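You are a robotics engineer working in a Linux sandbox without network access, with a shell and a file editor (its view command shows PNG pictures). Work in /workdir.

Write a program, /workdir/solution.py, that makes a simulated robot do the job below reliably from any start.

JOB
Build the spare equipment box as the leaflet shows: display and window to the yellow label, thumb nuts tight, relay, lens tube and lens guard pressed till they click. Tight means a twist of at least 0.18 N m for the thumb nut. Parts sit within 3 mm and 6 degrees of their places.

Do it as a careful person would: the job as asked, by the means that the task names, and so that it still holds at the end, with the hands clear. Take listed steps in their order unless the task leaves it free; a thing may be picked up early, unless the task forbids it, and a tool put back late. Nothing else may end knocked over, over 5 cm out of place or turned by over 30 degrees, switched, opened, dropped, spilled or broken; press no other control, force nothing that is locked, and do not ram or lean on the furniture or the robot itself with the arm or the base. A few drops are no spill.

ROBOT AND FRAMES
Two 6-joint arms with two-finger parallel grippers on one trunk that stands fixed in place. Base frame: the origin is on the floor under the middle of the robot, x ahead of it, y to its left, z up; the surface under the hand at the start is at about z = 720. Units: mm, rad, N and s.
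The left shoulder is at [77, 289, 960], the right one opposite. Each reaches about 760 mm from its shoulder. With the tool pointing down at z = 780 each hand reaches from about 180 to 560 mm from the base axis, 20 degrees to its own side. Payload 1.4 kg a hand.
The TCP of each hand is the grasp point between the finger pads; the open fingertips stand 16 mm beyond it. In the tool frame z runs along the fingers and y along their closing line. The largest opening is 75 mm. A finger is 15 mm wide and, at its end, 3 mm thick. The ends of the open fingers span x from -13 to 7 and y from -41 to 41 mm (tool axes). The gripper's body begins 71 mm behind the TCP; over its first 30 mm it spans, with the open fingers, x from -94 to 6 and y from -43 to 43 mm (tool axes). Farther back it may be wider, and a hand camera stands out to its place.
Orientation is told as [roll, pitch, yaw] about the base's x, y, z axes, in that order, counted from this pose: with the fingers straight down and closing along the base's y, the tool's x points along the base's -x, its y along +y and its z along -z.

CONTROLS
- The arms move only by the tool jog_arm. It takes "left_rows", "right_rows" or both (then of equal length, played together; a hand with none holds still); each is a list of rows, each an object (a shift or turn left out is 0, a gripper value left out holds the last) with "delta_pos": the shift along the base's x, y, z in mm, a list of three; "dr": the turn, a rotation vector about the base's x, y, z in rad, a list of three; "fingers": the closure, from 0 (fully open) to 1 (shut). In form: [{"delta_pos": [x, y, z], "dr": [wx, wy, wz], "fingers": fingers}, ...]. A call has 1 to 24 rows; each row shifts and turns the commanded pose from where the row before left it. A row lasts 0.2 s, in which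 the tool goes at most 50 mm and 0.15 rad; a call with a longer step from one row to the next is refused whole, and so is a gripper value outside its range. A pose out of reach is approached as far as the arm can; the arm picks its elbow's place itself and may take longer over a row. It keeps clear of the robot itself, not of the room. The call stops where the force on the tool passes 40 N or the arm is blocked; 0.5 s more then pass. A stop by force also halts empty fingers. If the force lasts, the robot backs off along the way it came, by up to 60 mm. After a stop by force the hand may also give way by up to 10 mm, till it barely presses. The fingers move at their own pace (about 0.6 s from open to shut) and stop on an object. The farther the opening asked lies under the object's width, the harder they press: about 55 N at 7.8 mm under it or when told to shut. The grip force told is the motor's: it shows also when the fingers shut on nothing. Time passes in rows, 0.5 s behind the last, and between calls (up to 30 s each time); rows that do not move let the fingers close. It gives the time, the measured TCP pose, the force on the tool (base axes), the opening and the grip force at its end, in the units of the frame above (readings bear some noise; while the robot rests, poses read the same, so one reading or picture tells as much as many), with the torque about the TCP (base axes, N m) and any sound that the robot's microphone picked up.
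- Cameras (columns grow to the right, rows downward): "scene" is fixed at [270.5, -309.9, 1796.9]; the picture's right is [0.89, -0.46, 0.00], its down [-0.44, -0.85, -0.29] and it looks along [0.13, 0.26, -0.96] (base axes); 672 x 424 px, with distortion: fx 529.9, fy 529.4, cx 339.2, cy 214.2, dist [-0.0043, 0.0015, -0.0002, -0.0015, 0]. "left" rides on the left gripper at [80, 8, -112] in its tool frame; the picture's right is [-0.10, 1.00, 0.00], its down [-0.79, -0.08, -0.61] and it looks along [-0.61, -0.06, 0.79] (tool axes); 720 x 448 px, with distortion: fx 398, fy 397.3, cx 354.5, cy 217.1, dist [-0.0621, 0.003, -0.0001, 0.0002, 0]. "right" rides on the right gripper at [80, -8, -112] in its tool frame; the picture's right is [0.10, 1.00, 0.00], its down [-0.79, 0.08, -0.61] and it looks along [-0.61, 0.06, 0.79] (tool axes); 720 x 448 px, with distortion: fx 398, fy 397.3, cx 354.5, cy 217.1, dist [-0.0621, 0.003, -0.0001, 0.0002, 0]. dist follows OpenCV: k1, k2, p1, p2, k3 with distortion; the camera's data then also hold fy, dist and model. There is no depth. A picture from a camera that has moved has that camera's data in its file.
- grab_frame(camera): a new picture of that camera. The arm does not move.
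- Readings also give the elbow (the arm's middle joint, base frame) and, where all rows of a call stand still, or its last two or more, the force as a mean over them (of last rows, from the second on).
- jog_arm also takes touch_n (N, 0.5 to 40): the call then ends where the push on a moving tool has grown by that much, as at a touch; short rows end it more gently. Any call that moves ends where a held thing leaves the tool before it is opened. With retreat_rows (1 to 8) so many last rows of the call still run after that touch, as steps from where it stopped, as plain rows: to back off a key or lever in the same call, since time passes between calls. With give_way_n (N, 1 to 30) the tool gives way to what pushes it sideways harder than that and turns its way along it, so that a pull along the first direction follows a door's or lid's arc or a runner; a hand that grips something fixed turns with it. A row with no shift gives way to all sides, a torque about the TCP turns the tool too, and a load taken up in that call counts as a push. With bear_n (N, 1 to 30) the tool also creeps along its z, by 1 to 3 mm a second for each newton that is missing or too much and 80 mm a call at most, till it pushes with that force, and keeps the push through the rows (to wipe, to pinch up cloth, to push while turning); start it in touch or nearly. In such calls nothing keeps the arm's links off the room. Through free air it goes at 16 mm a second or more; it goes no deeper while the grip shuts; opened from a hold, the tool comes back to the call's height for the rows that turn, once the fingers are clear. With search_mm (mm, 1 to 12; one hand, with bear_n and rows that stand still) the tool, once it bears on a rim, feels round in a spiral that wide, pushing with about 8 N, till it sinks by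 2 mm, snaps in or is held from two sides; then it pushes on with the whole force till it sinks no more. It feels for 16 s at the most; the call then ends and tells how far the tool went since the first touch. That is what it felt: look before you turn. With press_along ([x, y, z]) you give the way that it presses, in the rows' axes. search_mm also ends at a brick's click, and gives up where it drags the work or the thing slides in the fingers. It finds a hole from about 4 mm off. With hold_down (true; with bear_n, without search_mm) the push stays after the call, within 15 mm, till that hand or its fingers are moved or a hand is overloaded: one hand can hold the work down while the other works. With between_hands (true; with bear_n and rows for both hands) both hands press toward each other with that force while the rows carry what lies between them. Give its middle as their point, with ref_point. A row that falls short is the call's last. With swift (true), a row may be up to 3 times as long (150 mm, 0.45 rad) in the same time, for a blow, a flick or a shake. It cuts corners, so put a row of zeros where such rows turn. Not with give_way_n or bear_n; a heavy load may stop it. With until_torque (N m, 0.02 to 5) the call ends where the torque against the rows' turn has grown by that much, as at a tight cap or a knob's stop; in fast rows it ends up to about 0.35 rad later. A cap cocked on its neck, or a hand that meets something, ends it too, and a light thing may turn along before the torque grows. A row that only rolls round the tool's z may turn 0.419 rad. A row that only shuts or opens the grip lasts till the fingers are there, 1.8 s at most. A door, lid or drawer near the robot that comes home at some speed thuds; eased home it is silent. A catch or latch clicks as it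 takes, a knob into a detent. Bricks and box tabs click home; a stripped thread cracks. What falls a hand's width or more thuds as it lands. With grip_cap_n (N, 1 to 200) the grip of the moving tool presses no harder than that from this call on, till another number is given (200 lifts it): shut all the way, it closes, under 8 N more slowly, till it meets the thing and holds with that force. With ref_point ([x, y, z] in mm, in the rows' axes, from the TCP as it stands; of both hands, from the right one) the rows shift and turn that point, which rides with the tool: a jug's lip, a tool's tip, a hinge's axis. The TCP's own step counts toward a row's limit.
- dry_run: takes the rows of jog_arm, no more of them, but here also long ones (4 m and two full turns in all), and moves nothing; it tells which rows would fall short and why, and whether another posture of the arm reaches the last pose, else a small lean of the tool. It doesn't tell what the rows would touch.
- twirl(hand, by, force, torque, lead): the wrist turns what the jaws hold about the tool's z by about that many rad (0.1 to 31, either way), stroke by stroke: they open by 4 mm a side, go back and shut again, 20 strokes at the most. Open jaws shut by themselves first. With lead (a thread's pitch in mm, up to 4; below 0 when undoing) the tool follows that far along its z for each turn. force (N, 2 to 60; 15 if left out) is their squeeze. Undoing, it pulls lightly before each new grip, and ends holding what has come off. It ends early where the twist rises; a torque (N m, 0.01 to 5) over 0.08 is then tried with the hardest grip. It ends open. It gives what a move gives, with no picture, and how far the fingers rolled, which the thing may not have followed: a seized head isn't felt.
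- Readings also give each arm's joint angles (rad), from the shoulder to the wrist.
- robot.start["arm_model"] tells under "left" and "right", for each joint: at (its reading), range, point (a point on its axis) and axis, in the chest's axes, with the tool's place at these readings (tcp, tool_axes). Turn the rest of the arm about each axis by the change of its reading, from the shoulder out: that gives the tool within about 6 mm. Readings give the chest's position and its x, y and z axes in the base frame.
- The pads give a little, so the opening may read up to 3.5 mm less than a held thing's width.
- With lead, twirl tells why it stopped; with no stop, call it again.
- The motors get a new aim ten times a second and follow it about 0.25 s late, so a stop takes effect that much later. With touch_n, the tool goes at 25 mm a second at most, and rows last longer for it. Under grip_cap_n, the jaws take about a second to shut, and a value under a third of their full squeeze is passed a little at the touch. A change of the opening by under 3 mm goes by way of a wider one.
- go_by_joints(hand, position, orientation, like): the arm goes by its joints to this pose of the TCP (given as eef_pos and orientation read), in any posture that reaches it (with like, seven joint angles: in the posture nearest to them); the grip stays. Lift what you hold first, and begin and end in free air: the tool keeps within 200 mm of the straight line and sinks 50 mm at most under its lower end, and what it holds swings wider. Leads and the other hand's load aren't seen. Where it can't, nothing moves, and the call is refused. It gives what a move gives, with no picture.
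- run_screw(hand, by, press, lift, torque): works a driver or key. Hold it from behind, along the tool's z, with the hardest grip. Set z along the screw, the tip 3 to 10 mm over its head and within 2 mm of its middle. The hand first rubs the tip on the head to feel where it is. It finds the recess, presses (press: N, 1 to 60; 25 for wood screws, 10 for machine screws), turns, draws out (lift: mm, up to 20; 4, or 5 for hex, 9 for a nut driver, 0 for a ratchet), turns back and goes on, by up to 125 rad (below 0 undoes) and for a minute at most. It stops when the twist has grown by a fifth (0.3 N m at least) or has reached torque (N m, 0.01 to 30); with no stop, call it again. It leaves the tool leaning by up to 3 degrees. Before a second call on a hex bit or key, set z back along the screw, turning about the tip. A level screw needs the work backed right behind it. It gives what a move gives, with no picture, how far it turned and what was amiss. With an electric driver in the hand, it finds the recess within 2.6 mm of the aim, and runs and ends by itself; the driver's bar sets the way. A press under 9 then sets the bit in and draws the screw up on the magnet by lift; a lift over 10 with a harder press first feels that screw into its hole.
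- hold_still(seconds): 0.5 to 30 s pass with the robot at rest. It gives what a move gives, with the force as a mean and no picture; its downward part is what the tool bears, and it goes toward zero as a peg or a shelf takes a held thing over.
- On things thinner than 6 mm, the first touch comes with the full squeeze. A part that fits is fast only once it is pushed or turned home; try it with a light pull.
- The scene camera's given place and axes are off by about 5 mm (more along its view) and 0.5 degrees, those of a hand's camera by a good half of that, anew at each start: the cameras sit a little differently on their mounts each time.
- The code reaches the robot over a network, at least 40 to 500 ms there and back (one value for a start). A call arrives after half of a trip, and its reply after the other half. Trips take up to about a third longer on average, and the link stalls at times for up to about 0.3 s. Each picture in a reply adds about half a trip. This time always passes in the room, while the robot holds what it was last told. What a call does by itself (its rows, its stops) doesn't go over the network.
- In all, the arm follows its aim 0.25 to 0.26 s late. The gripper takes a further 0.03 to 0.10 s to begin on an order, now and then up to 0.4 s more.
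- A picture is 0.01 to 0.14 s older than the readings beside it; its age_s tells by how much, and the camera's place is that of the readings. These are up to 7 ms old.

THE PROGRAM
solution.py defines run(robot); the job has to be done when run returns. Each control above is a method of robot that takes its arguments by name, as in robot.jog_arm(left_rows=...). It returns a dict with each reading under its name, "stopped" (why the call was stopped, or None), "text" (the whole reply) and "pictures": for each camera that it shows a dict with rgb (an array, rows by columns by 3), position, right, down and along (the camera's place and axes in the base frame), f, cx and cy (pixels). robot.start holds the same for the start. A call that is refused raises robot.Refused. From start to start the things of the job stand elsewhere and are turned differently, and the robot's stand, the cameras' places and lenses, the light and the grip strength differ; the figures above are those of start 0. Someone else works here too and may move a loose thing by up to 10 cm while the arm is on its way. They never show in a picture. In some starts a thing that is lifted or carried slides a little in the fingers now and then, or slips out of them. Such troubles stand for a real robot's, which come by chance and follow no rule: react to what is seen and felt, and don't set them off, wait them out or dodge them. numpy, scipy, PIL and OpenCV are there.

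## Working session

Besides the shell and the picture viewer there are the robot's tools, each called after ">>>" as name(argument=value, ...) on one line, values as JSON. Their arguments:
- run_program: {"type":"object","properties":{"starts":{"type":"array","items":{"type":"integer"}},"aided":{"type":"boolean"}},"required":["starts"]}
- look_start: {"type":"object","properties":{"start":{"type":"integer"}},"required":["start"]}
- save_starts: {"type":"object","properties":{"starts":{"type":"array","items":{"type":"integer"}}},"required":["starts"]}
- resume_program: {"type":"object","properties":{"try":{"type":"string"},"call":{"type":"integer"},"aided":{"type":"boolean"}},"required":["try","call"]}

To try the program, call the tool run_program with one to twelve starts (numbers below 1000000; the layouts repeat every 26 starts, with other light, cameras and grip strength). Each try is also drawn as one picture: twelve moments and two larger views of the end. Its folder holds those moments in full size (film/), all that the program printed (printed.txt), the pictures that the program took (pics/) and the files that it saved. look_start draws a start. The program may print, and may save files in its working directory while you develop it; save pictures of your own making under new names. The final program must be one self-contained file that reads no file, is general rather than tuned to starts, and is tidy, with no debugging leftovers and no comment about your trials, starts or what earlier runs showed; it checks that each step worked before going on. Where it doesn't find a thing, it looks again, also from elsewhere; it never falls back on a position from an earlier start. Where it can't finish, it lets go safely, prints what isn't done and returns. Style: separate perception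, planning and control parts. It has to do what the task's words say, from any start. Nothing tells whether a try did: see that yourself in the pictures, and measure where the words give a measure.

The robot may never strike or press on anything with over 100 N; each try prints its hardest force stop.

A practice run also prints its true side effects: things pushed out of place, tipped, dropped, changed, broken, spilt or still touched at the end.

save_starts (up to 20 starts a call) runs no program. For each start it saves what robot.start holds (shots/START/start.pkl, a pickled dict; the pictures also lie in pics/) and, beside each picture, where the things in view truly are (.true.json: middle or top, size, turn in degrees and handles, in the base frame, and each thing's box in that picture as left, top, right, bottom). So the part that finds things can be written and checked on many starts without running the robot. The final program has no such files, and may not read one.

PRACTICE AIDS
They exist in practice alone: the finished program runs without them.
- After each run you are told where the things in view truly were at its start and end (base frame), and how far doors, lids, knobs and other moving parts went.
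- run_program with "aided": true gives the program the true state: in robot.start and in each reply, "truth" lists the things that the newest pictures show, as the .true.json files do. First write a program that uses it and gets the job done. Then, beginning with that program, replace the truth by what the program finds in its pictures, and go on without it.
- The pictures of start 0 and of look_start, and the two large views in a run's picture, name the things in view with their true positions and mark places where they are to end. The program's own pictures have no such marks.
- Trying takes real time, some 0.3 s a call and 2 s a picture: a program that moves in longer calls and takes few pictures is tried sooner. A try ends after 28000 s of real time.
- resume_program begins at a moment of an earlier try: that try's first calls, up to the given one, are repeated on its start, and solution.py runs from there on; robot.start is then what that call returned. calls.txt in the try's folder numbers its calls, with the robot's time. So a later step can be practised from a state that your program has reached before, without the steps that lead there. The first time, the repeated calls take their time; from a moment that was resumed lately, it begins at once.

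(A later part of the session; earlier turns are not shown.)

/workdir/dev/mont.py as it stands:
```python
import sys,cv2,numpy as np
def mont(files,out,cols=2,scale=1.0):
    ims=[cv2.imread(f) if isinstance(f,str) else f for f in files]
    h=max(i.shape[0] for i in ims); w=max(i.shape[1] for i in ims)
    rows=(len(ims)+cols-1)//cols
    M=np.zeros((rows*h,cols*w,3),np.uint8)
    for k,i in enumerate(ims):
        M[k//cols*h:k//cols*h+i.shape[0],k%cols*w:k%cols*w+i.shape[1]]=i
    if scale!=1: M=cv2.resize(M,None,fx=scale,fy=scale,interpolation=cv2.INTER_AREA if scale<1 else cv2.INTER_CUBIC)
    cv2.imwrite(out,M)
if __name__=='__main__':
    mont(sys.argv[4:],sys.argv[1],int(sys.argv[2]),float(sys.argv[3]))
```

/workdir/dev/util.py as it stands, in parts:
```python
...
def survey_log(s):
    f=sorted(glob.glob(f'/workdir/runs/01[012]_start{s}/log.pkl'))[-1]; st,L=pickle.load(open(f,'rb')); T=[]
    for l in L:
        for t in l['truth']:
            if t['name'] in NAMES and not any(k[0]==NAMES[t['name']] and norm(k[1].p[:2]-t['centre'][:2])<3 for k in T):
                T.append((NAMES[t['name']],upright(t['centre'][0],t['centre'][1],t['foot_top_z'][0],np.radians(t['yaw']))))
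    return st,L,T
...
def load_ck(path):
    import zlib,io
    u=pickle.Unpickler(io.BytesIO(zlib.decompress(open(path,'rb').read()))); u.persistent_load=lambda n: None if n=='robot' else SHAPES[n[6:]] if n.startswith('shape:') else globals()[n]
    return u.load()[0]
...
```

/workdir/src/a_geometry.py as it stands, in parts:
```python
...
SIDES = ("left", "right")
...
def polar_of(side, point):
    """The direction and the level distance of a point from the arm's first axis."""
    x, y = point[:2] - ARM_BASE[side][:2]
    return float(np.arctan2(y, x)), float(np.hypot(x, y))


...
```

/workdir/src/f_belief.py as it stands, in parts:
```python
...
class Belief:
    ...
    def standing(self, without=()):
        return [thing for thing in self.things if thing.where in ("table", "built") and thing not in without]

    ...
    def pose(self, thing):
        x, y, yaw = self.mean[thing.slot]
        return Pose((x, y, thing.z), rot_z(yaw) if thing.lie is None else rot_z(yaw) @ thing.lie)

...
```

```bash
cd /workdir; cat src/s_steps.py; cat dev/make.py dev/harness.py dev/f.py
```

```text
# ======================================================================================
# Control: the steps of the job
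# ======================================================================================

SEATED = 2.5
# Readings of the twist on a nut, which hold the wrist's friction: where it begins to bear, enough, aimed at.
NUT_BEARS, NUT_TIGHT, NUT_AIM = 0.2, 0.29, 0.36


class Builder(Mover):
    """Fits the parts in the leaflet's order and checks each of them."""

    def __init__(self, robot):
        super().__init__(robot)
        self.refusal, self.todo = robot.Refused, [seat for step in LEAFLET for seat in step]

    def build(self):
        self.persist(self.survey)
        self.persist(self.draw_bracket)
        while self.todo:
            self.persist(self.fit, self.todo[0])
            done = self.todo.pop(0)
            if done.finish == "screw" and self.todo[0].finish != "screw":
                for seat in LEAFLET[-2]:
                    self.persist(self.fit, seat)

    def persist(self, step, *arguments, tries=7):
        """Runs a step, and after a mishap frees the hands and runs it again."""
        for left in reversed(range(tries)):
            try:
                self.free_hands()
                return step(*arguments)
            except (Trouble, self.refusal) as trouble:
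                if not left:
                    raise Trouble(str(trouble)) from trouble

    def free_hands(self):
        for hand in self.hands.values():
            hand.rise(hand.safe_level - hand.tool.p[2])
            if hand.thing:
                self.set_aside(hand)

    def stand_clear(self):
        self.free_hands()
        for hand in self.hands.values():
            self.park(hand)

    def fit(self, seat):
        """Puts a part on its seat, or takes hold of the one that is there, and makes it fast."""
        self.find_strays()
        thing = occupant(self.belief, seat)
        hand = self.retake(thing, seat) if thing else self.insert(seat)
        thing = hand.thing
        if seat.finish == "screw":
            self.screw(hand, seat)
        else:
            self.push_home(hand, seat)
        hand.rise(max(seat.entry, hand.grip.clear) + 10)
        self.check_seated(hand, thing, seat)

    def bring(self, seat):
        """Stands up and moves parts until one for this seat can be taken straight to it. Gives that move."""
        for _ in range(10):
            self.find_strays()
            self.need(seat.kind)
            pose = seat_pose(self.belief, seat)
            move, thing, picks = next_move(self.belief, self.room, seat, pose)
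            if move and move.pose is pose:
                return move
            if move:
                self.carry(move)
            else:
                self.make_way(thing, picks)
        raise Trouble(f"the {seat.kind} can't be brought to its place")

    def retake(self, thing, seat):
        grips = seat_grips(self.belief, self.room(thing), thing, seat, self.belief.pose(thing), 25.0)
        if not grips:
            raise Trouble(f"the {thing.kind} on its seat is out of reach")
        return self.grasp(thing, min(grips.values(), key=lambda grip: grip.cost))

    def insert(self, seat):
        """Takes a part to its seat and lets it in past the rim."""
        move = self.bring(seat)
        hand = self.pick(move.thing, move.pick)
        hand.grip.opening = move.place.opening
        pose = nearest_fit(seat.kind, move.pose, (move.place.tool @ hand.load).yaw)
        self.travel(hand, hand.tool_for(pose.raised(seat.entry + 22)))
        score, count = self.look(hand)[1].get(self.one("bracket"), (0, 0))
        if score < 0.2 and count > 25:
            self.one("bracket").misses = DOUBTED
            raise Trouble("the bracket is not where it was")
        self.enter(hand, seat)
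        return hand

    def over(self, hand, seat, height):
        """The tool's pose with its load at this height over the seat."""
        return hand.tool_for(nearest_fit(seat.kind, seat_pose(self.belief, seat), hand.carried.yaw).raised(height))

    def height(self, hand, seat):
        return float(hand.carried.p[2] - seat_pose(self.belief, seat).p[2])

    def enter(self, hand, seat):
        """Strokes down until the load is past the rim. Each stroke is rehearsed in the air first.

        If the first strokes fail, the later ones try a ring round the aim."""
        for attempt in range(10):
            aside = rot_z(2.4 * attempt) @ (1.2 * (attempt > 2), 0, 0)
            for depth in (0, 11):
                hand.stroke(hand.reading_for(self.over(hand, seat, seat.entry + 3).shifted(aside)), depth)
                self.look(hand)
            if self.height(hand, seat) < seat.entry - 2.5 and (seat.finish == "screw" or self.sink(hand, seat)):
                return
        raise Trouble(f"the {seat.kind} did not go in")

    def lower(self, hand, seat, height, pace=SLOW, **options):
        """Goes straight down to this height, keeping the level push that the arm has."""
        start = hand.tool
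        first = hand.reading_for(start)
        push = (hand.command.p - first.p) * (1, 1, 0)
        hand.play([reading.shifted(push) for reading in hand.line(first, start.raised(height - self.height(hand, seat)), pace)], **options)

    def sink(self, hand, seat):
        """Lowers the load onto its seat. If it hangs on the way, lifts it out again and gives False."""
        if self.height(hand, seat) > 10:
            self.lower(hand, seat, 6, (8.0, 0.02), touch_n=15)
        if self.height(hand, seat) < 13:
            self.lower(hand, seat, -4)
        self.belief.loosen(self.belief.assembly(), 0.7, 0.3)
        self.look(hand)
        if self.height(hand, seat) < (SEATED if seat.finish == "rest" else seat.entry - 2.5):
            return True
        hand.move(hand.tool.raised(seat.entry + 4 - self.height(hand, seat)))
        return False

    def push_home(self, hand, seat):
        """Presses a part that has to click until it has, and lets go of the load on its seat."""
        thing = hand.thing
        for force in (20, 28, 32) if seat.finish == "click" else ():
            if not thing.fast:
                hand.press(force)
                self.belief.loosen(self.belief.assembly(), 0.7, 0.3)
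                self.look(hand)
        if seat.finish == "rest" and self.height(hand, seat) > SEATED and not self.sink(hand, seat):
            self.enter(hand, seat)
        height = self.height(hand, seat)
        pose = nearest_fit(seat.kind, seat_pose(self.belief, seat), hand.carried.yaw)
        self.let_go(hand, pose.raised(height * (height > SEATED)), "built", hand.grip.opening)
        if seat.finish == "click" and not thing.fast:
            raise Trouble(f"the {thing.kind} did not click")

    def check_seated(self, hand, thing, seat):
        picture, scores = self.look(hand)
        score, count = scores.get(thing, (0, 0))
        if score < 0.3 and count > 15:
            thing.where, thing.misses = "table", DOUBTED
            raise Trouble(f"the {thing.kind} does not show on its seat")

    def screw(self, hand, seat):
        """Rolls the held nut down its stud stroke by stroke, till the twist rises and it can be tightened."""
        if self.height(hand, seat) > NUT_REST + 1:
            self.lower(hand, seat, NUT_REST - 2)
        nut, base, height = hand.thing, seat_pose(self.belief, seat), np.clip(self.height(hand, seat), 0, NUT_REST)
        bears, hand.thing = nut.fast, None
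        self.belief.put(nut, base.raised(height), "built", 0.7, 0.5)
        low, high = roll_range(self.belief, hand.side, base)
        try:
            for stroke in range(int((NUT_REST + 3) / NUT_PITCH * 2 * np.pi / (high - low))):
                if bears and self.tighten(hand, nut):
                    nut.z, nut.fast = base.p[2], True
                    return
                start = roll_angle(hand.side, hand.tool, base)
                bears = bool(self.roll(hand, nut, low, 1.5, until_torque=NUT_BEARS)["stopped"])
                nut.z = max(nut.z - NUT_PITCH * (start - roll_angle(hand.side, hand.tool, base)) / (2 * np.pi), base.p[2])
                self.regrip(hand, nut, min(high, low + 1.6) if bears else high, look=bears or stroke % 3 == 0)
            raise Trouble("the nut does not get tight")
        finally:
            hand.set_fingers(NUT_OPENING)

    def roll(self, hand, nut, to, press=0.0, **options):
        """Rolls the hand round the nut to an angle from the arm's bearing."""
        pose = self.belief.pose(nut).raised(-press)
        start = roll_angle(hand.side, hand.tool, pose)
        angles = np.linspace(start, to, int(abs(to - start) / 0.14) + 2)[1:]
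        return hand.play([hand.reading_for(nut_tool(hand.side, pose, angle)) for angle in angles], **options)

    def regrip(self, hand, nut, to, look):
        hand.set_fingers(NUT_OPENING)
        self.roll(hand, nut, to)
        if look:
            self.belief.loosen(self.belief.assembly(), 0.5, 0.3)
            self.look(hand)
        hand.set_fingers(0)
        if abs(hand.opening - HOLDS["nut"][0].width + 1) > 4:
            nut.where, nut.misses = "table", DOUBTED
            raise Trouble("the fingers missed the nut")

    def tighten(self, hand, nut):
        """Turns on in small steps, reading the twist at rest after each. Gives whether it got high enough."""
        pose, twists = self.belief.pose(nut), [0.0]
        for angle in roll_angle(hand.side, hand.tool, pose) - 0.06 * np.arange(1, 14):
            twists.append(hand.play([hand.reading_for(nut_tool(hand.side, pose, angle))] * 3)[hand.side + "_moment"][2])
            if min(twists[-2:]) > NUT_AIM:
                break
        return max(map(min, twists, twists[1:])) > NUT_TIGHT


def work(builder):
    try:
        builder.build()
    except Trouble as trouble:
        print(f"Stopped: {trouble}. Not fitted: {', '.join(seat.kind for seat in builder.todo)}.")
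    try:
        builder.persist(builder.stand_clear, tries=3)
    except Trouble as trouble:
        print(f"The hands could not be taken clear: {trouble}.")


def run(robot):
    work(Builder(robot))
import sys,glob,base64
# make.py [experiment.py] [checkpoint]
code=''.join(open(f).read() for f in sorted(glob.glob('/workdir/src/*.py')))
if len(sys.argv)>1:
    code+='\nRESUME='+(repr(base64.b64encode(open(sys.argv[2],'rb').read()).decode()) if len(sys.argv)>2 else 'None')+'\n'
    code+=open('/workdir/dev/harness.py').read()+open('/workdir/dev/cheat.py').read()+open(sys.argv[1]).read()
open('/workdir/solution.py','w').write(code.rstrip()+'\n'); compile(code,'solution.py','exec')
# ---------------------------------------------------------------- dev harness
import pickle, io, base64, time, traceback, sys, zlib, os
np.set_printoptions(precision=1,suppress=True,linewidth=200)
NAMES={'stud bracket':'bracket','damper':'damper','spacer sleeve':'sleeve','carrier plate':'plate','spare gauge':'gauge','backup cell':'cell','drier cartridge':'drier','hood':'hood','thumb nut':'nut','relay':'relay','lens tube':'tube','lens guard':'guard'}
class D: release=None; troubles=[]; save=True; calls=0; t=0; truth=[]; out=None; npic=0; t0=time.time(); depth=0; worker=None; last=None; pics=[]
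def note(*a):
    if D.out is None: D.out=open('log.txt','w')
    print(f'[{D.calls} {D.t:.0f}s]'+' '*D.depth,*a,file=D.out,flush=True)
def short(x):
    if isinstance(x,np.floating): x=float(x)
    if isinstance(x,Pose): return f'P({x.p.round(1)} y{np.degrees(x.yaw):.0f}'+(f' LEAN{np.degrees(x.lean):.0f})' if 0.03<x.lean else ')')
    if isinstance(x,Thing): return f'{x.kind}#{x.slot.start//3-16}'
    if isinstance(x,Hand): return x.side
    if isinstance(x,Grip): return f'G({x.side} w{x.hold.width} t{np.degrees(x.tilt):.0f} h{np.degrees(x.heading):.0f} o{x.opening:.0f} c{x.cost:.1f} at{x.tool.p.round()} {[short(b) for b in x.blockers] or ""})'
    if isinstance(x,Move): return f'M({short(x.thing)} {short(x.pick)} -> {short(x.pose)} h{np.degrees(x.place.heading):.0f})'
    if isinstance(x,Drag): return f'Drag({short(x.poses[0])}->{short(x.poses[-1])} {short(x.grips[0])} {[short(b) for b in x.blockers]} c{x.cost:.1f})'
    if isinstance(x,Fit): return f'Fit({short(x.pose)} {x.score:.2f} {x.count})'
    if isinstance(x,Seat): return f'Seat({x.kind} {x.at})'
    if isinstance(x,np.ndarray) and x.ndim==1: return str(x.round(1))
    if isinstance(x,float): return f'{x:.2f}'
    if isinstance(x,(list,tuple,set)): return '['+' '.join(short(v) for v in list(x)[:6])+']' if not (len(x) and isinstance(list(x)[0],np.ndarray) and list(x)[0].ndim>1) else '[..]'
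    if isinstance(x,dict): return '{'+' '.join(f'{short(k)}:{short(v)}' for k,v in x.items())+'}' if 'text' not in x else 'reply'
    if isinstance(x,Picture): return 'pic'
    return str(x)[:90]
class Spy:
    def __init__(s,robot): s.robot=robot; s.start=robot.start; s.Refused=robot.Refused
    def __getattr__(s,name):
        def call(**k):
            cutting=name=='jog_arm' and D.release is not None
            if cutting:
                key='left_rows' if 'left_rows' in k else 'right_rows'; n,opening=D.release
                if n>len(k[key]) and len(k[key])==24: D.release=(max(n-24,3),opening); cutting=False
                else: k[key]=[dict(r) for r in k[key][:n]]; k[key][max(len(k[key])-3,0)]['fingers']=max(1-opening/75,0); D.release=None
            o=getattr(s.robot,name)(**k); D.calls+=1; D.t=o.get('t',D.t)
            if cutting: o['stopped']='the held thing left the tool (INJECTED)'
            if o.get('truth'): D.truth=o['truth']
            if name=='grab_frame': D.npic+=1; return o
            D.last=o
            side=k.get('hand') or ('left' if 'left_rows' in k else 'right'); rows=k.get(side+'_rows',[])
            extra=[l for l in o['text'].split('\n') if not l.startswith(('left_','right_','chest','t:','truth')) and 'joints allow' not in l]
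            note('  ~',name[:5],side[0],len(rows),np.sum([r['delta_pos'] for r in rows],0) if rows else '',{a:(np.round(b,2) if not isinstance(b,str) else b) for a,b in k.items() if 'rows' not in a and a!='hand'} or '',
                 'at',o[side+'_eef_pos'],'F',o[side+'_ft_force'],'M',o[side+'_moment'],'op',o[side+'_opening'],o['stopped'] or '',' | '.join(extra)[:500])
            return o
        return call
def trace(cls,*names,result=False):
    for name in names:
        def wrap_(f,name=name):
            def g(self,*a,**k):
                note(name,*[short(x) for x in a],*[f'{n}={short(x)}' for n,x in k.items()]); D.depth+=1
                try:
                    r=f(self,*a,**k)
                    if result: note('->',short(r))
                    return r
                except Exception as e:
                    if not getattr(e,'told',0): e.told=1; note('TROUBLE',e); D.troubles.append(f'{D.calls}:{e}')
                    raise
                finally: D.depth-=1
            return g
        if hasattr(cls,name): setattr(cls,name,wrap_(getattr(cls,name)))
def overlay(P,placed,col=(0,0,255),im=None):
    if im is None:
        im=cv2.convertScaleAbs(P.rgb[...,::-1].copy(),alpha=1.3)
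        im[cv2.morphologyEx(P.free,cv2.MORPH_GRADIENT,np.ones((2,2),np.uint8))>0]=(255,128,0)
    if placed:
        for u in expected_edges(P,placed,spacing=5).pixels: cv2.circle(im,(int(u[0]*16),int(u[1]*16)),9,col,-1,cv2.LINE_AA,4)
    return im
def true_of(thing,B):
    p=B.pose(thing).p; c=[t for t in D.truth if NAMES.get(t['name'])==thing.kind]
    return min(c,key=lambda t:norm(np.array(t['centre'][:2])-p[:2])) if c else None
def patch_look(W):
    f=W.look
    def look(self,hand,*a,**k):
        P,sc=r=f(self,hand,*a,**k); B=self.belief
        placed=B.placed([t for t in B.standing() if in_view(P,t.shape,B.pose(t))])
        if hand.thing: placed.append((hand.thing.shape,P.pose@hand.seen_load))
        if D.save: os.makedirs('ov',exist_ok=True); cv2.imwrite(f'ov/{D.calls:04d}.jpg',overlay(P,placed),[1,85])
        if D.save:
          with open('looks.pkl','ab') as o: o.write(dumps(dict(call=D.calls,side=hand.side,rgb=cv2.imencode('.png',P.rgb)[1],lens=(P.focal,P.centre,P.dist),read=P.read,pose=P.pose,tool=P.tool,joints=P.joints,opening=P.opening,mean=B.mean.copy(),mount=B.mount(hand.side),
              things=[(t.kind,t.where,B.pose(t)) for t in B.things],held=hand.thing and (hand.thing.kind,hand.seen_load),truth=D.truth,table=P.table)))
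        near=sorted(sc,key=lambda t:norm(B.pose(t).p-hand.tool.p))[:4]
        def err(t):
            tr=true_of(t,B); return '' if tr is None else str((B.pose(t).p[:2]-tr['centre'][:2]).round(1))
        note('  look',' '.join(f'{short(t)}:{sc[t][0]:.2f}/{sc[t][1]}{err(t)}' for t in near),'| low:',' '.join(f'{short(t)}:{v[0]:.2f}/{v[1]}' for t,v in sc.items() if v[0]<0.35 and v[1]>15 and t not in near),'tool',hand.tool.p)
        if hand.thing:
            hp=hand.tool@hand.load; c=[t for t in D.truth if NAMES.get(t['name'])==hand.thing.kind]; tr=min(c,key=lambda t:norm(np.array(t['centre'][:2])-hp.p[:2])) if c else None
            if tr: note('  held',short(hp),'true',tr['centre'][:2],tr['foot_top_z'],'yaw',tr['yaw'],'tilt',tr['tilt'],[(t['centre'][:2],t['yaw']) for t in D.truth if t['name']=='stud bracket'])
        return r
    W.look=look
class Pk(pickle.Pickler):
    def persistent_id(s,o):
        if isinstance(o,Spy): return 'robot'
        if isinstance(o,type) and globals().get(o.__name__) is o and o.__module__==Pose.__module__: return o.__name__
        if isinstance(o,Shape): return 'shape:'+[k for k,v in SHAPES.items() if v is o][0]
def dumps(x):
    b=io.BytesIO(); Pk(b).dump(x); return b.getvalue()
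def load_from(f,robot=None):
    u=pickle.Unpickler(f); u.persistent_load=lambda n: robot if n=='robot' else SHAPES[n[6:]] if n.startswith('shape:') else globals()[n]; return u.load()
def checkpoint(W,tag):
    os.makedirs('ck',exist_ok=True); open(f'ck/{D.calls:04d}_{tag}.z','wb').write(zlib.compress(dumps((W,D.calls)))); note('CHECKPOINT',tag,f'real {time.time()-D.t0:.0f}s cpu {time.process_time():.0f}s pics {D.npic}')
def restore(robot):
    W,D.calls=load_from(io.BytesIO(zlib.decompress(base64.b64decode(RESUME))),robot); return W
trace_all()
def with_ck(name,tag):
    f=getattr(Builder,name)
    def g(self,*a):
        r=f(self,*a)
        if D.save: self.refusal,keep=None,self.refusal; self.stage=name; checkpoint(self,tag(*a)); self.refusal=keep
        return r
    setattr(Builder,name,g)
with_ck('survey',lambda:'survey'); with_ck('draw_bracket',lambda:'drawn'); with_ck('fit',lambda s:s.kind)
def run(robot):
    robot=Spy(robot)
    try:
        if RESUME:
            W=restore(robot); W.refusal=robot.Refused; Builder.survey=lambda s:None
            if W.stage=='fit': Builder.draw_bracket=lambda s:None; W.todo.pop(0)
        else: W=Builder(robot)
        D.worker=W; work(W)
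    except Exception: note(traceback.format_exc()); print('CRASH',traceback.format_exc()[-300:])
    print(f'calls {D.calls} pics {D.npic} cpu {time.process_time():.0f} troubles',list(dict.fromkeys(D.troubles))[:12])
```

```bash
cd /workdir; cat dev/lib.py dev/util.py dev/t2.py dev/t3.py dev/sub.py dev/crops.py dev/z.py dev/mm.sh dev/g.py; cat dev/m.py
```

```text
import glob,pickle,sys,os
os.environ['OPENBLAS_NUM_THREADS']='1'
sys.path.insert(0,'/workdir/dev')
for _f in sorted(glob.glob('/workdir/src/*.py')): exec(compile(open(_f).read(),_f,'exec'))
from mont import mont
np.set_printoptions(precision=2,suppress=True,linewidth=170)
exec(open('/workdir/dev/util.py').read())
NAMES={'stud bracket':'bracket','damper':'damper','spacer sleeve':'sleeve','carrier plate':'plate','spare gauge':'gauge','backup cell':'cell','drier cartridge':'drier','hood':'hood','thumb nut':'nut','relay':'relay','lens tube':'tube','lens guard':'guard'}
def nominal_mount(side):
    s=1 if side=='left' else -1
    right=np.array([-0.10*s,1,0]); along=np.array([-0.61,-0.06*s,0.79]); down=np.array([-0.79,-0.08*s,-0.61])
    return Pose(MOUNTS[side].p,Rotation.from_matrix(np.array([right,down,along]).T).as_matrix())
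def truth_of(L):
    T={}
    for l in L:
        for t in l['truth'] or []: T[(t['name'],tuple(t['centre']))]=t
    return [(NAMES[t['name']],upright(t['centre'][0],t['centre'][1],t['foot_top_z'][0],np.radians(t['yaw']))) for t in T.values()]
def pic_of(l):
    P=Picture(l['pic'],l['cam'],l['opening'])
    if l['cam']!='scene': mask_gripper(P,nominal_mount(l['cam']))
    return P
def draw(P,placed,z=1,blockers=(),gain=1.3,col=(0,0,255),im=None):
    if im is None:
        im=cv2.resize(cv2.convertScaleAbs(P.rgb[...,::-1].copy(),alpha=gain),None,fx=z,fy=z,interpolation=cv2.INTER_CUBIC)
    if placed:
      e=expected_edges(P,placed,blockers,spacing=3 if z>1 else 4)
      for u in e.pixels: cv2.circle(im,(int(((u[0]+.5)*z-.5)*16),int(((u[1]+.5)*z-.5)*16)),10 if z<3 else 16,col,-1,cv2.LINE_AA,4)
    return im
def true_pose(P,truth,verbose=False):
    placed=[(SHAPES[n],p) for n,p in truth if n in SHAPES]
    f=fit_edges(P,placed,P.pose.p,freedom_of(8,3.0))
    P.pose=f.move.inv()@P.pose
    f=fit_edges(P,placed,P.on_level(P.centre-[0,100],720),freedom_of(5,1.5))
    P.pose=f.move.inv()@P.pose
    return f
def plane(P,T,o,a,b,ra,rb,s=4,gain=1.5,grid=10):
    A,B=np.meshgrid(np.arange(*ra,1/s),np.arange(*rb,1/s))
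    X=T(np.array(o)+A[...,None]*np.array(a)+B[...,None]*np.array(b))
    im=cv2.convertScaleAbs(P.colours(P.project(X))[...,::-1].copy(),alpha=gain); ov=im.copy()
    for x in range(ra[0],ra[1],grid): cv2.line(ov,(int((x-ra[0])*s),0),(int((x-ra[0])*s),2000),(0,0,255) if x%50==0 else (0,255,255),1)
    for x in range(rb[0],rb[1],grid): cv2.line(ov,(0,int((x-rb[0])*s)),(2000,int((x-rb[0])*s)),(0,0,255) if x%50==0 else (0,255,255),1)
    im=cv2.addWeighted(im,0.6,ov,0.4,0)
    for x in range(ra[0],ra[1],2*grid): cv2.putText(im,str(x),(int((x-ra[0])*s),12),0,0.4,(255,0,255),1)
    for x in range(rb[0],rb[1],grid): cv2.putText(im,str(x),(0,int((x-rb[0])*s)),0,0.4,(255,0,255),1)
    return im
ex,ey,ez=np.eye(3)
def survey_log(s):
    f=sorted(glob.glob(f'/workdir/runs/01[012]_start{s}/log.pkl'))[-1]; st,L=pickle.load(open(f,'rb')); T=[]
    for l in L:
        for t in l['truth']:
            if t['name'] in NAMES and not any(k[0]==NAMES[t['name']] and norm(k[1].p[:2]-t['centre'][:2])<3 for k in T):
                T.append((NAMES[t['name']],upright(t['centre'][0],t['centre'][1],t['foot_top_z'][0],np.radians(t['yaw']))))
    return st,L,T
def survey_pics(s):
    st,L,T=survey_log(s); Ps=[]; tw={}
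    for side in SIDES:
        pairs=[(told_camera(l['pic']),tool_of(side,l['o'])@MOUNTS[side]) for l in L[1:] if l['cam']==side]
        tw[side]=np.median([[*(c.p-t.p),*vector_of(c.R@t.R.T)] for t,c in pairs],0)
    for l in L[1:]:
        side=l['cam']; t=told_camera(l['pic'])
        P=Picture(side,l['pic'],t.moved(tw[side],t.p)@MOUNTS[side].inv(),joints_of(side,l['o']),l['opening']); P.camera=side; mask_gripper(P,MOUNTS[side]); Ps.append(P)
    return st,MOUNTS,Ps,T,L[0]['pic']
def true_pics(s):
    st,told,Ps,T,S=survey_pics(s); poses,mean=pickle.load(open(f'/workdir/dev/cache/true{s}.pkl','rb'))
    for P,(p,R) in zip(Ps,poses): P.pose=Pose(p,R)
    return st,told,Ps,T,S
def crop(P,X,r,out=64):
    u=P.project(X); h=r*P.focal[0]/P.pose.inv()(X)[2]
    g=np.stack(np.meshgrid(np.linspace(-h,h,out),np.linspace(-h,h,out)),-1)+u
    return P.colours(g).astype(np.uint8)[...,::-1].copy()
def set_tables(Ps):
    for side in SIDES:
        c=table_colour([P for P in Ps if P.camera==side])
        for P in Ps:
            if P.camera==side: P.table=c
def load_looks(run):
    out=[]; f=open(f'/workdir/runs/{run}/looks.pkl','rb')
    while True:
        u=pickle.Unpickler(f); u.persistent_load=lambda n: None if n=='robot' else SHAPES[n[6:]] if n.startswith('shape:') else globals()[n]
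        try: out.append(u.load())
        except EOFError: return out
def look_pic(l):
    P=Picture.__new__(Picture); P.side,P.opening,P.joints=l['side'],l['opening'],l['joints']; P.rgb=cv2.imdecode(l['rgb'],1)
    P.focal,P.centre,P.dist=l['lens']; P.read,P.pose,P.tool,P.table=l['read'],l['pose'],l['tool'],l['table']
    P.free=np.ones(P.rgb.shape[:2],np.uint8); mask_gripper(P,l['mount']); return P
def load_ck(path):
    import zlib,io
    u=pickle.Unpickler(io.BytesIO(zlib.decompress(open(path,'rb').read()))); u.persistent_load=lambda n: None if n=='robot' else SHAPES[n[6:]] if n.startswith('shape:') else globals()[n]
    return u.load()[0]
def mapped(s):
    st,_,Ps,T,S=survey_pics(s); B=Belief(); poses,B.mean,th=pickle.load(open(f'/workdir/dev/cache/map{s}.pkl','rb'))
    for P in Ps: B.aim(P)
    set_tables(Ps)
    for P,(p,R) in zip(Ps,poses): P.pose=Pose(p,R)
    for t,(k,w,z) in zip(B.things,th): t.where,t.z=w,z
    return B,Ps,T
def plan_picture(W,mark=None,z=0.6):
    H=W.clutter.plain.astype(np.float32); B=W.belief
    im=cv2.applyColorMap(np.sqrt(H*230).clip(0,255).astype(np.uint8),cv2.COLORMAP_JET); im[H==0]=(90,90,90); im[W.clutter.bare>0]=(40,40,40); im=cv2.resize(im,None,fx=z,fy=z,interpolation=0)
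    for t in B.standing():
        for h in t.shape.hulls: cv2.polylines(im,[cv2.convexHull(np.round(FLOOR.cells(B.pose(t)(h))*z).astype(np.int32))],True,(0,0,255) if t.kind==mark and t.where=='table' else (255,255,255),1)
    for s in SIDES:
        for r in (480,700): cv2.circle(im,tuple((FLOOR.cells(ARM_BASE[s])*z).astype(int)),int(r*z),(0,120,0),1)
    return cv2.rotate(im,cv2.ROTATE_90_COUNTERCLOCKWISE)[:,::-1].copy()
def real_survey(run,first=0,n=30):
    "pictures of a scan as the program had them, and the truth"
    L=load_looks(run)[first:first+n]; Ps=[look_pic(l) for l in L]; T=[]; B=Belief()
    for l in L:
        for t in l['truth']:
            if t['name'] in NAMES and not any(k[0]==NAMES[t['name']] and norm(k[1].p[:2]-t['centre'][:2])<3 for k in T):
                T.append((NAMES[t['name']],upright(t['centre'][0],t['centre'][1],t['foot_top_z'][0],np.radians(t['yaw']))))
    for P in Ps: B.aim(P)
    tc={side:table_colour([p for p in Ps if p.side==side]) for side in SIDES}
    for P in Ps: P.table=tc[P.side]
    return B,Ps,T
exec(open('/workdir/dev/lib.py').read())
import glob
def gs(g): return f"{g.side} t{np.degrees(g.tilt):.0f} h{np.degrees(g.heading):.0f} fl{g.hold.floor:.1f} ah{g.hold.ahead} c{g.cost:.1f} {[getattr(b,'kind',b) for b in g.blockers]}"
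for run,kind in (('032_start85','guard'),('032_start71','relay'),('032_start87','sleeve')):
    W=load_ck(glob.glob(f'/workdir/runs/{run}/ck/*survey*')[0]); B=W.belief
    reach=lambda t:min(polar_of(s,B.pose(t).p)[1] for s in SIDES)
    t=max(B.of_kind(kind),key=reach); pose=B.pose(t); room=W.room(t); print(run,kind,pose.p,np.degrees(pose.yaw),reach(t))
    print([gs(g) for g in picks_for(B,room,t)[:6]])
    side=min(SIDES,key=lambda s:polar_of(s,pose.p)[1])
    for hold in HOLDS[kind]:
      for tilt in np.radians([46,50,52,54,56,58,60,62,66]):
        for heading in headings_for(side,hold,pose,np.array([0.0])):
            tool=grip_tool(hold,pose,heading,tilt); f=B.joints_at(side,tool)
            print('  ',hold.width,round(np.degrees(tilt)),round(np.degrees(heading)),f and (np.round(f[0][2]-STRAIGHT_ELBOW,2),np.round(f[1][2]-STRAIGHT_ELBOW,2),f[1].round(2)),[getattr(b,'kind',b) for b in room.hand_blockers(side,tool,hold.width+20)], 'low',round(tool(body_points(side))[:,2].min()-720,1)) if f else None
exec(open('/workdir/dev/lib.py').read())
import glob
def gs(g): return f"{g.side} w{g.hold.width:.0f} t{np.degrees(g.tilt):.0f} h{np.degrees(g.heading):.0f} fl{g.hold.floor:.1f} ah{g.hold.ahead} c{g.cost:.1f} {[getattr(b,'kind',b) for b in g.blockers]}"
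ims=[]
for run,kind in (('032_start87','relay'),('032_start67','relay'),('032_start85','tube'),('032_start87','cell')):
    W=load_ck(glob.glob(f'/workdir/runs/{run}/ck/*{kind}*')[0]); B=W.belief
    t=B.of_kind(kind)[0]; pose=B.pose(t); room=W.room(t); print(run,kind,pose.p,np.degrees(pose.yaw),[polar_of(s,pose.p) for s in SIDES])
    print([gs(g) for g in picks_for(B,room,t)[:6]]); ims.append(plan_picture(W,kind,0.55))
mont(ims,'/tmp/a.png',2)
def sub(f,a,b):
    f='/workdir/'+f; s=open(f).read(); assert s.count(a)==1,(f,a[:60],s.count(a)); open(f,'w').write(s.replace(a,b))
def cut(f,a,b,new=''):
    "replaces from marker a up to (not including) marker b"
    f='/workdir/'+f; s=open(f).read(); assert s.count(a)==1,(f,a,s.count(a)); i=s.index(a); j=s.index(b,i+1) if b else len(s); open(f,'w').write(s[:i]+new+s[j:])
# crops.py run kind call... : crops round the believed pose of a kind (nearest to the picture's middle), with the model's top marked
exec(open('/workdir/dev/lib.py').read())
def crops(run,kind,lo,hi,out=150,r=None):
    ims=[]; L=load_looks(run)
    for n,l in enumerate(L):
        if lo<=l['call']<=hi:
            P=look_pic(l); later=next((m for m in L[n:] if any(k==kind and w in('table','built') for k,w,p in m['things'])),l)
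            for k,w,p in later['things']:
                if k==kind and in_view(P,SHAPES[k],p):
                    X=p(SHAPES[k].middle); u=P.project(X)
                    if 20<u[0]<700 and 20<u[1]<430 and P.free[int(u[1]),int(u[0])]:
                        im=cv2.convertScaleAbs(crop(P,X,r or SHAPES[k].reach*1.5,out),alpha=1.2); h=(r or SHAPES[k].reach*1.5)*P.focal[0]/P.pose.inv()(X)[2]
                        v=(P.project(p(SHAPES[k].height*1.25*UP))-u)/h*out/2+out/2; cv2.circle(im,tuple(int(a) for a in v),3,(255,0,255),-1)
                        cv2.putText(im,f"{l['call']} L{np.degrees(p.lean):.0f}",(2,12),0,0.4,(255,0,255),1); ims.append(im)
    return ims
if __name__=='__main__':
    ims=[]
    for a in sys.argv[1:]:
        run,kind,lo,hi=a.split(':'); ims+=crops(run,kind,int(lo),int(hi))
    mont(ims[:60],'/tmp/a.png',10)
# z.py run x0 y0 w h zoom call...
exec(open('/workdir/dev/lib.py').read())
run=sys.argv[1]; x0,y0,w,h,z=map(int,sys.argv[2:7]); calls=list(map(int,sys.argv[7:])); ims=[]
for l in load_looks(run):
    if l['call'] in calls:
        P=look_pic(l); placed=[(SHAPES[k],p) for k,wh,p in l['things'] if wh in('table','built') and in_view(P,SHAPES[k],p)]
        if l['held']: placed.append((SHAPES[l['held'][0]],P.pose@l['held'][1]))
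        im=draw(P,placed,z)[y0*z:(y0+h)*z,x0*z:(x0+w)*z].copy(); cv2.putText(im,str(l['call']),(4,16),0,0.6,(255,0,255),2); ims.append(im)
mont(ims,'/tmp/a.png',max(1,min(len(ims),1500//(w*z))))
#!/bin/bash
# mm.sh exp opts -- starts : two mock processes
exp=$1; shift; opts=(); while [ "$1" != "--" ]; do opts+=("$1"); shift; done; shift
cd /workdir; printf '%s\n' "$@" | xargs -P2 -I{} python dev/m.py $exp "${opts[@]}" {} 2>&1 | stdbuf -oL cut -c1-330
# mock: every few lifts the part slips out and topples
exec(open('/workdir/dev/f.py').read())
def HOOK(s,d):
    h=s.held[d]
    if h and h[0][0]!='bracket' and footing(h[0][0],h[0][1])[2]>TABLE_Z+35 and not hasattr(s,'seen'+str(id(h[0]))):
        setattr(s,'seen'+str(id(h[0])),1)
        if s.rng.random()<0.6:
            lies=LIES[h[0][0]]; s.slip(d,lies[s.rng.integers(len(lies))] if lies else None); return True
# m.py experiment [-s(urvey for real)] [-p(ictures)] start... : runs the experiment on the mock; logs in /tmp/mock/N
exec(open('/workdir/dev/lib.py').read()); RESUME=None; HOOK=None
for f in ('harness','cheat','mock'): exec(compile(open(f'/workdir/dev/{f}.py').read(),f,'exec'))
if '-s' not in sys.argv: Watcher.survey=quick_survey
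D.save='-p' in sys.argv
if '-1' in sys.argv: Builder.persist.__kwdefaults__['tries']=1
if '-b' in sys.argv: go_blind(); patch_look=lambda W:None
exec(compile(open(sys.argv[1]).read(),sys.argv[1],'exec'))
import shutil
for n in [int(a) for a in sys.argv[2:] if a[0]!='-']:
    shutil.rmtree(f'/tmp/mock/{n}',ignore_errors=True); os.makedirs(f'/tmp/mock/{n}'); os.chdir(f'/tmp/mock/{n}'); D.out=None; D.calls=D.npic=D.depth=0; D.troubles=[]; t0=time.process_time()
    M=mock_for(26+n%26,n); M.hook=HOOK; buf=io.StringIO(); sys.stdout=buf; run(M); sys.stdout=sys.__stdout__; out=buf.getvalue().split('\n')
    D.worker.refusal=None; open('end.z','wb').write(zlib.compress(dumps((D.worker,0)))); cv2.imwrite('end.png',plan_picture(D.worker,D.worker.todo[0].kind if D.worker.todo else None))
    print(n,'built',sum(bool(t[2]) for t in M.things),'t',round(M.t),'cpu',round(time.process_time()-t0),M.events[:8],out[0].split('Not f')[0] if len(out)>2 else '',out[-2],flush=True)
```

```bash
cd /workdir; cat > dev/t4.py <<'EOF'
exec(open('/workdir/dev/lib.py').read())
for s in range(26,52):
    st,L,T=survey_log(s)
    far=sorted(((min(polar_of(d,p.p)[1] for d in SIDES),k) for k,p in T),reverse=True)[:4]
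    print(s%26,' '.join(f'{k}:{r:.0f}' for r,k in far))
EOF
python dev/t4.py; ls runs | grep -E '^03'
```

```text
0 damper:666 sleeve:639 damper:618 nut:602
1 sleeve:680 sleeve:650 sleeve:604 plate:577
2 sleeve:609 bracket:607 gauge:540 plate:538
3 plate:637 sleeve:637 hood:614 bracket:614
4 sleeve:659 damper:654 hood:637 sleeve:605
5 sleeve:652 cell:615 plate:596 gauge:564
6 damper:642 damper:580 plate:570 hood:551
7 drier:686 hood:679 plate:666 damper:640
8 nut:630 damper:618 hood:604 damper:598
9 sleeve:742 cell:675 plate:659 nut:622
10 nut:668 sleeve:651 damper:633 damper:624
11 sleeve:673 sleeve:654 gauge:603 damper:596
12 hood:636 plate:633 bracket:619 damper:600
13 sleeve:708 sleeve:708 gauge:702 plate:585
14 damper:646 gauge:643 sleeve:632 sleeve:565
15 hood:694 damper:663 plate:596 nut:579
16 bracket:567 plate:564 damper:525 hood:499
17 damper:644 plate:636 bracket:596 drier:559
18 drier:698 tube:661 sleeve:646 relay:636
19 damper:691 plate:640 bracket:569 sleeve:547
20 sleeve:616 damper:566 nut:553 plate:536
21 hood:625 plate:607 damper:596 bracket:566
22 nut:649 drier:638 sleeve:612 hood:602
23 bracket:652 plate:607 hood:588 damper:555
24 nut:665 hood:617 damper:613 plate:563
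25 drier:708 sleeve:693 tube:666 sleeve:606
030_start52
030_start53
030_start54
030_start55
030_start56
030_start57
030_start58
030_start60
030_start62
030_start63
032_start65
032_start66
032_start67
032_start68
032_start69
032_start70
032_start71
032_start77
032_start81
032_start85
032_start87
```

```bash
cd /workdir; cat > dev/t4.py <<'EOF'
exec(open('/workdir/dev/lib.py').read())
for run in sorted(glob.glob('/workdir/runs/03[02]_start*')):
    s=int(run.split('start')[1]); f=glob.glob(run+'/ck/*survey*')
    if not f: continue
    W=load_ck(f[0]); B=W.belief
    far=sorted(((min(polar_of(d,B.pose(t).p)[1] for d in SIDES),t.kind) for t in B.standing()),reverse=True)[:5]
    print(s,s%26,len(B.standing()),len(survey_log(26+s%26)[2]),' '.join(f'{k}:{r:.0f}' for r,k in far))
EOF
python dev/t4.py; cat dev/mock.py | head -120
```

```text
52 0 21 21 damper:667 sleeve:638 damper:619 nut:602 plate:601
53 1 21 17 sleeve:677 sleeve:648 sleeve:602 plate:575 hood:560
56 4 21 16 sleeve:658 damper:653 hood:635 sleeve:604 relay:604
57 5 21 17 sleeve:651 cell:615 plate:595 gauge:565 hood:554
58 6 21 16 damper:641 damper:580 plate:569 hood:549 drier:547
60 8 21 19 tube:658 nut:629 damper:618 hood:603 damper:595
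62 10 21 16 nut:666 sleeve:647 damper:629 damper:621 plate:555
65 13 21 16 sleeve:708 sleeve:707 gauge:702 tube:652 nut:650
66 14 21 16 damper:648 gauge:642 sleeve:634 relay:611 sleeve:568
67 15 21 16 hood:693 damper:663 guard:622 relay:608 plate:597
68 16 21 16 relay:635 bracket:567 plate:563 damper:522 hood:498
69 17 21 18 damper:643 plate:635 bracket:594 drier:559 hood:537
70 18 21 21 drier:698 tube:664 sleeve:649 relay:637 sleeve:573
71 19 21 17 relay:707 damper:690 plate:639 tube:617 bracket:568
77 25 21 20 drier:708 sleeve:691 tube:663 guard:617 sleeve:605
81 3 21 16 tube:703 plate:639 sleeve:638 hood:615 bracket:614
85 7 21 16 guard:704 drier:685 hood:678 plate:664 damper:638
87 9 21 18 sleeve:742 cell:675 plate:658 nut:621 relay:551
# kinematic stand-in for the robot with a flat-colour ray caster; only for exercising code paths
COL={'damper':(28,28,30),'sleeve':(190,195,200),'nut':(170,135,40),'cell':(30,130,60),'drier':(70,100,135),'relay':(215,110,35),'tube':(170,40,40),'guard':(215,180,25),
     'gauge':(175,178,182),'plate':(20,80,175),'bracket':(150,152,156),'hood':(165,167,172),'junk':(150,110,70)}
class MockRefused(Exception): pass
class Mock:
    Refused=MockRefused
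    def __init__(s,start,things,mean,seed=0,junk=()):
        s.start=start; s.B=Belief(); s.B.mean[:48]=mean[:48]; s.rng=np.random.default_rng(seed)
        for side in SIDES: s.B.errors(side)[2]=0
        s.things=[[k,p,None] for k,p in things]; s.junk=list(junk); s.t=0.; s.cmd={d:tool_of(d,start) for d in SIDES}; s.read=dict(s.cmd); s.open={d:75. for d in SIDES}; s.held={d:None for d in SIDES}
        s.rays={}; s.events=[]; s.hook=None; s.turned={}; s.torque=dict.fromkeys(SIDES,0); s.clutter=None
    def true(s,side,read=None):
        read=read or s.read[side]; return s.B.true_tool(side,read,inverse(side,read))
    def reply(s,text='',stopped=None):
        o={'t':s.t,'stopped':stopped,'text':text,'pictures':{}}
        for d in SIDES:
            r=s.read[d]; q=inverse(d,r); g=SIGN[d]
            o.update({d+'_eef_pos':r.p.round(1).tolist(),d+'_orientation':Rotation.from_matrix(r.R@TOOL_DOWN).as_euler('xyz').tolist(),d+'_ft_force':[0,0,0],d+'_moment':[0,0,s.torque[d]],d+'_opening':s.open[d],d+'_grip_force':0,
                      d+'_joint angles':[g*q[0],q[1],0,q[2],q[3],g*q[4]+np.pi/2,g*q[5]]})
        return o
    def seat_under(s,th):
        k,p,_=th
        for seat in [x for step in LEAFLET for x in step if x.kind==k]:
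            base=[t for t in s.things if t[0]==seat.base][0]
            if base[0]=='bracket' or base[2]:
                g=nearest_fit(k,base[1]@Pose(seat.at),p.yaw)
                if norm(g.p[:2]-p.p[:2])<9 and p.p[2]>g.p[2]-15: return seat,g
        return None,None
    def floor(s,th):
        seat,g=s.seat_under(th) if not toppled(th[1]) else (None,None)
        if seat is None: return TABLE_Z+th[1].p[2]-footing(th[0],th[1])[2]
        inside=norm(g.p[:2]-th[1].p[:2])<1.0 or th[1].p[2]<g.p[2]+seat.entry-1
        if not inside: return g.p[2]+seat.entry
        if seat.finish=='screw': return g.p[2]+max(6-s.turned.get(id(th),0)/6.283,0)
        return g.p[2]+(3 if seat.finish=='click' and not s.turned.get(id(th)) else 0)
    def goto(s,d,read):
        h=s.held[d]
        if h and h[0][0]=='bracket':
            a,b=s.true(d)(PINCH),s.true(d,read)(PINCH); ps=dragged(h[0][1],h[1],h[0][1]((*h[1],0))[:2]+(b-a)[:2],2)
            if ps: h[0][1]=ps[-1]
        elif h:
            f=s.floor(h[0]); p=s.true(d,read)@h[1]; seat,g=s.seat_under(h[0]); s.torque[d]=0
            if seat and seat.finish=='screw' and h[0][1].p[2]<g.p[2]+6.6:
                s.turned[id(h[0])]=t=min(s.turned.get(id(h[0]),0)-wrap(p.yaw-h[0][1].yaw),6*6.283+0.6); s.torque[d]=0.06+0.85*max(t-6*6.283,0)
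                if t>1: read=read.shifted((*(g.p-p.p)[:2],f-p.p[2])); p=s.true(d,read)@h[1]
            if p.p[2]<f: read=read.raised(f-p.p[2]); p=s.true(d,read)@h[1]
            h[0][1]=p
        s.read[d]=read; s.collide(d)
    def collide(s,d):
        T=s.true(d); pts=T(np.vstack([finger_points(s.open[d])[::2],body_points(d)[::3]])); h=s.held[d]
        for th in s.things:
            if (h and th is h[0]) or norm(th[1].p[:2]-T.p[:2])>260: continue
            if SHAPES[th[0]].distance(th[1].inv()(pts)).min()<-1.2: s.event(f'HIT {d} {th[0]}')
            if h and h[0][0]!='bracket' and not th[2] and th[0]!='bracket' and SHAPES[th[0]].distance(th[1].inv()(h[0][1](SHAPES[h[0][0]].skin))).min()<-1: s.event(f'LOAD {h[0][0]} HITS {th[0]}')
            if h and h[0][0]=='bracket' and SHAPES['bracket'].distance(h[0][1].inv()(th[1](SHAPES[th[0]].skin))).min()<-1: s.event(f'BRACKET HITS {th[0]}')
        if pts[:,2].min()<TABLE_Z-1: s.event(f'HIT {d} table')
    def event(s,e):
        if not s.events or s.events[-1][1]!=e or s.t-s.events[-1][0]>5: s.events.append((round(s.t),e)); note('EVENT',e)
    def drop(s,d):
        th=s.held[d][0]; s.held[d]=None
        if th[0]!='bracket':
            seat,g=s.seat_under(th) if not toppled(th[1]) else (None,None)
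            if seat and s.floor(th)<g.p[2]+seat.entry-1: th[1],th[2]=g.raised(s.floor(th)-g.p[2]),seat
            else:
                foot=footing(th[0],th[1])
                if foot[2]>TABLE_Z+6: s.event(f'DROP {th[0]} {foot[2]-TABLE_Z:.0f}')
                R=th[1].R; k=np.abs(R[2]).argmax(); up=np.eye(3)[k]*np.sign(R[2,k])
                if k<2 and th[0] not in('relay','gauge'): up=unit(R[2]*(1,1,0))
                R=rot_of(unit(np.cross(R@up,UP))*np.arccos(np.clip((R@up)[2],-1,1)))@R
                th[1],th[2]=head_up(th[0],resting(th[0],R,np.array([*foot[:2],TABLE_Z]))),None
    def slip(s,d,lie=None,away=30):
        th=s.held[d][0]; s.held[d]=None; s.open[d]=0; s.event(f'SLIP {th[0]} {lie is not None}')
        others=[(SHAPES[t[0]],t[1]) for t in s.things if t is not th]
        for n in range(200):
            p=resting(th[0],rot_z(s.rng.uniform(0,6.3))@(np.eye(3) if lie is None else lie),np.array([*(th[1].p[:2]+s.rng.normal(size=2)*(away+n)),TABLE_Z]))
            if all(sh.distance(q.inv()(p(SHAPES[th[0]].skin))).min()>1 for sh,q in others) and (s.clutter is None or s.clutter.bare[floor_cells(p(SHAPES[th[0]].corners))].all()): break
        th[1],th[2]=p,None
    def fingers(s,d,want):
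        if s.held[d]:
            if want>s.open[d]+1.5: s.drop(d); s.open[d]=want
            return
        T=s.true(d); c=T(PINCH)
        if want<s.open[d]:
            for th in s.things:
                frame,holds=holds_at(th[0],th[1])
                for hold in holds:
                    l=frame.inv()(c)-(*hold.at,0); ok=hold.across is None or abs(np.sin(np.arctan2(T.R[1,1],T.R[0,1])-frame.yaw-hold.across))<0.3
                    if ok and norm(l[:2])<9 and hold.floor<l[2]<hold.floor+28 and want<hold.width<s.open[d]+1:
                        if th[0]!='bracket': th[1]=th[1].shifted(T.R[:,1]*((c-frame((*hold.at,0)))@T.R[:,1])*(1,1,0))
                        s.held[d]=(th,hold.at if th[0]=='bracket' else T.inv()@th[1]); s.open[d]=hold.width-1.3; return
        s.open[d]=want
    def jog_arm(s,left_rows=None,right_rows=None,bear_n=None,until_torque=None,**k):
        text=''
        for d,rows in (('left',left_rows),('right',right_rows)):
            assert rows is None or 1<=len(rows)<=24
            for n,r in enumerate(rows or ()):
                dp,dr=np.array(r.get('delta_pos',(0,0,0)),float),np.array(r.get('dr',(0,0,0)),float)
                if norm(dp)>50 or norm(dr)>0.15: raise MockRefused(f'row too long {dp} {dr}')
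            for n,r in enumerate(rows or ()):
                dp,dr=np.array(r.get('delta_pos',(0,0,0)),float),np.array(r.get('dr',(0,0,0)),float)
                if 'fingers' in r: s.fingers(d,75*(1-r['fingers']))
                c=Pose(s.cmd[d].p+dp,rot_of(dr)@s.cmd[d].R); q=inverse(d,c); s.t+=0.2
                if q is None or abs(q[3])>1.5 or abs(q[5])>2.06: s.cmd[d]=s.read[d]; s.event('out of reach'); return s.reply('out of reach')
                s.cmd[d]=c; s.goto(d,c.shifted(s.rng.normal(size=3)*0.4) if norm(dp)>0 else s.read[d])
                if s.hook and s.hook(s,d): s.cmd[d]=s.read[d]; return s.reply('heard: thud','the held thing left the tool')
                if until_torque and s.torque[d]>until_torque-0.05: s.cmd[d]=s.read[d]; return s.reply('','the torque grew')
            if rows and bear_n and s.held[d]:
                th=s.held[d][0]; seat,g=s.seat_under(th)
                if seat and seat.finish=='click' and th[1].p[2]<g.p[2]+seat.entry-1 and not s.turned.get(id(th)): s.turned[id(th)]=1; text='heard: snap'
                s.goto(d,s.read[d].raised(-30)); s.cmd[d]=s.read[d].raised(-bear_n/2)
        s.t+=0.7; return s.reply(text)
    def hold_still(s,seconds): s.t+=seconds; return s.reply()
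    def grab_frame(s,camera):
        s.t+=0.3; data=dict(s.start['pictures'][camera]); P=Picture(camera,data,s.read[camera],None,0); P.pose=s.true(camera)@s.B.mount(camera)
        c=s.read[camera]@MOUNTS[camera]; data.update(position=c.p+(1,-1,0.5),right=c.R[:,0],down=c.R[:,1],along=c.R[:,2])
        h,w=P.rgb.shape[:2]
        if camera not in s.rays: s.rays[camera]=P.rays(np.stack(np.meshgrid(np.arange(w),np.arange(h)),-1).astype(float)).astype(np.float32)
        im=np.empty((h,w,3),np.float32); im[:]=(98,128,108); depth=np.full((h,w),1e9,np.float32); R=s.rays[camera]
        for shape,pose,kind in [(SHAPES[k],p,k) for k,p,_ in s.things]+s.junk:
            if not in_view(P,shape,pose): continue
```

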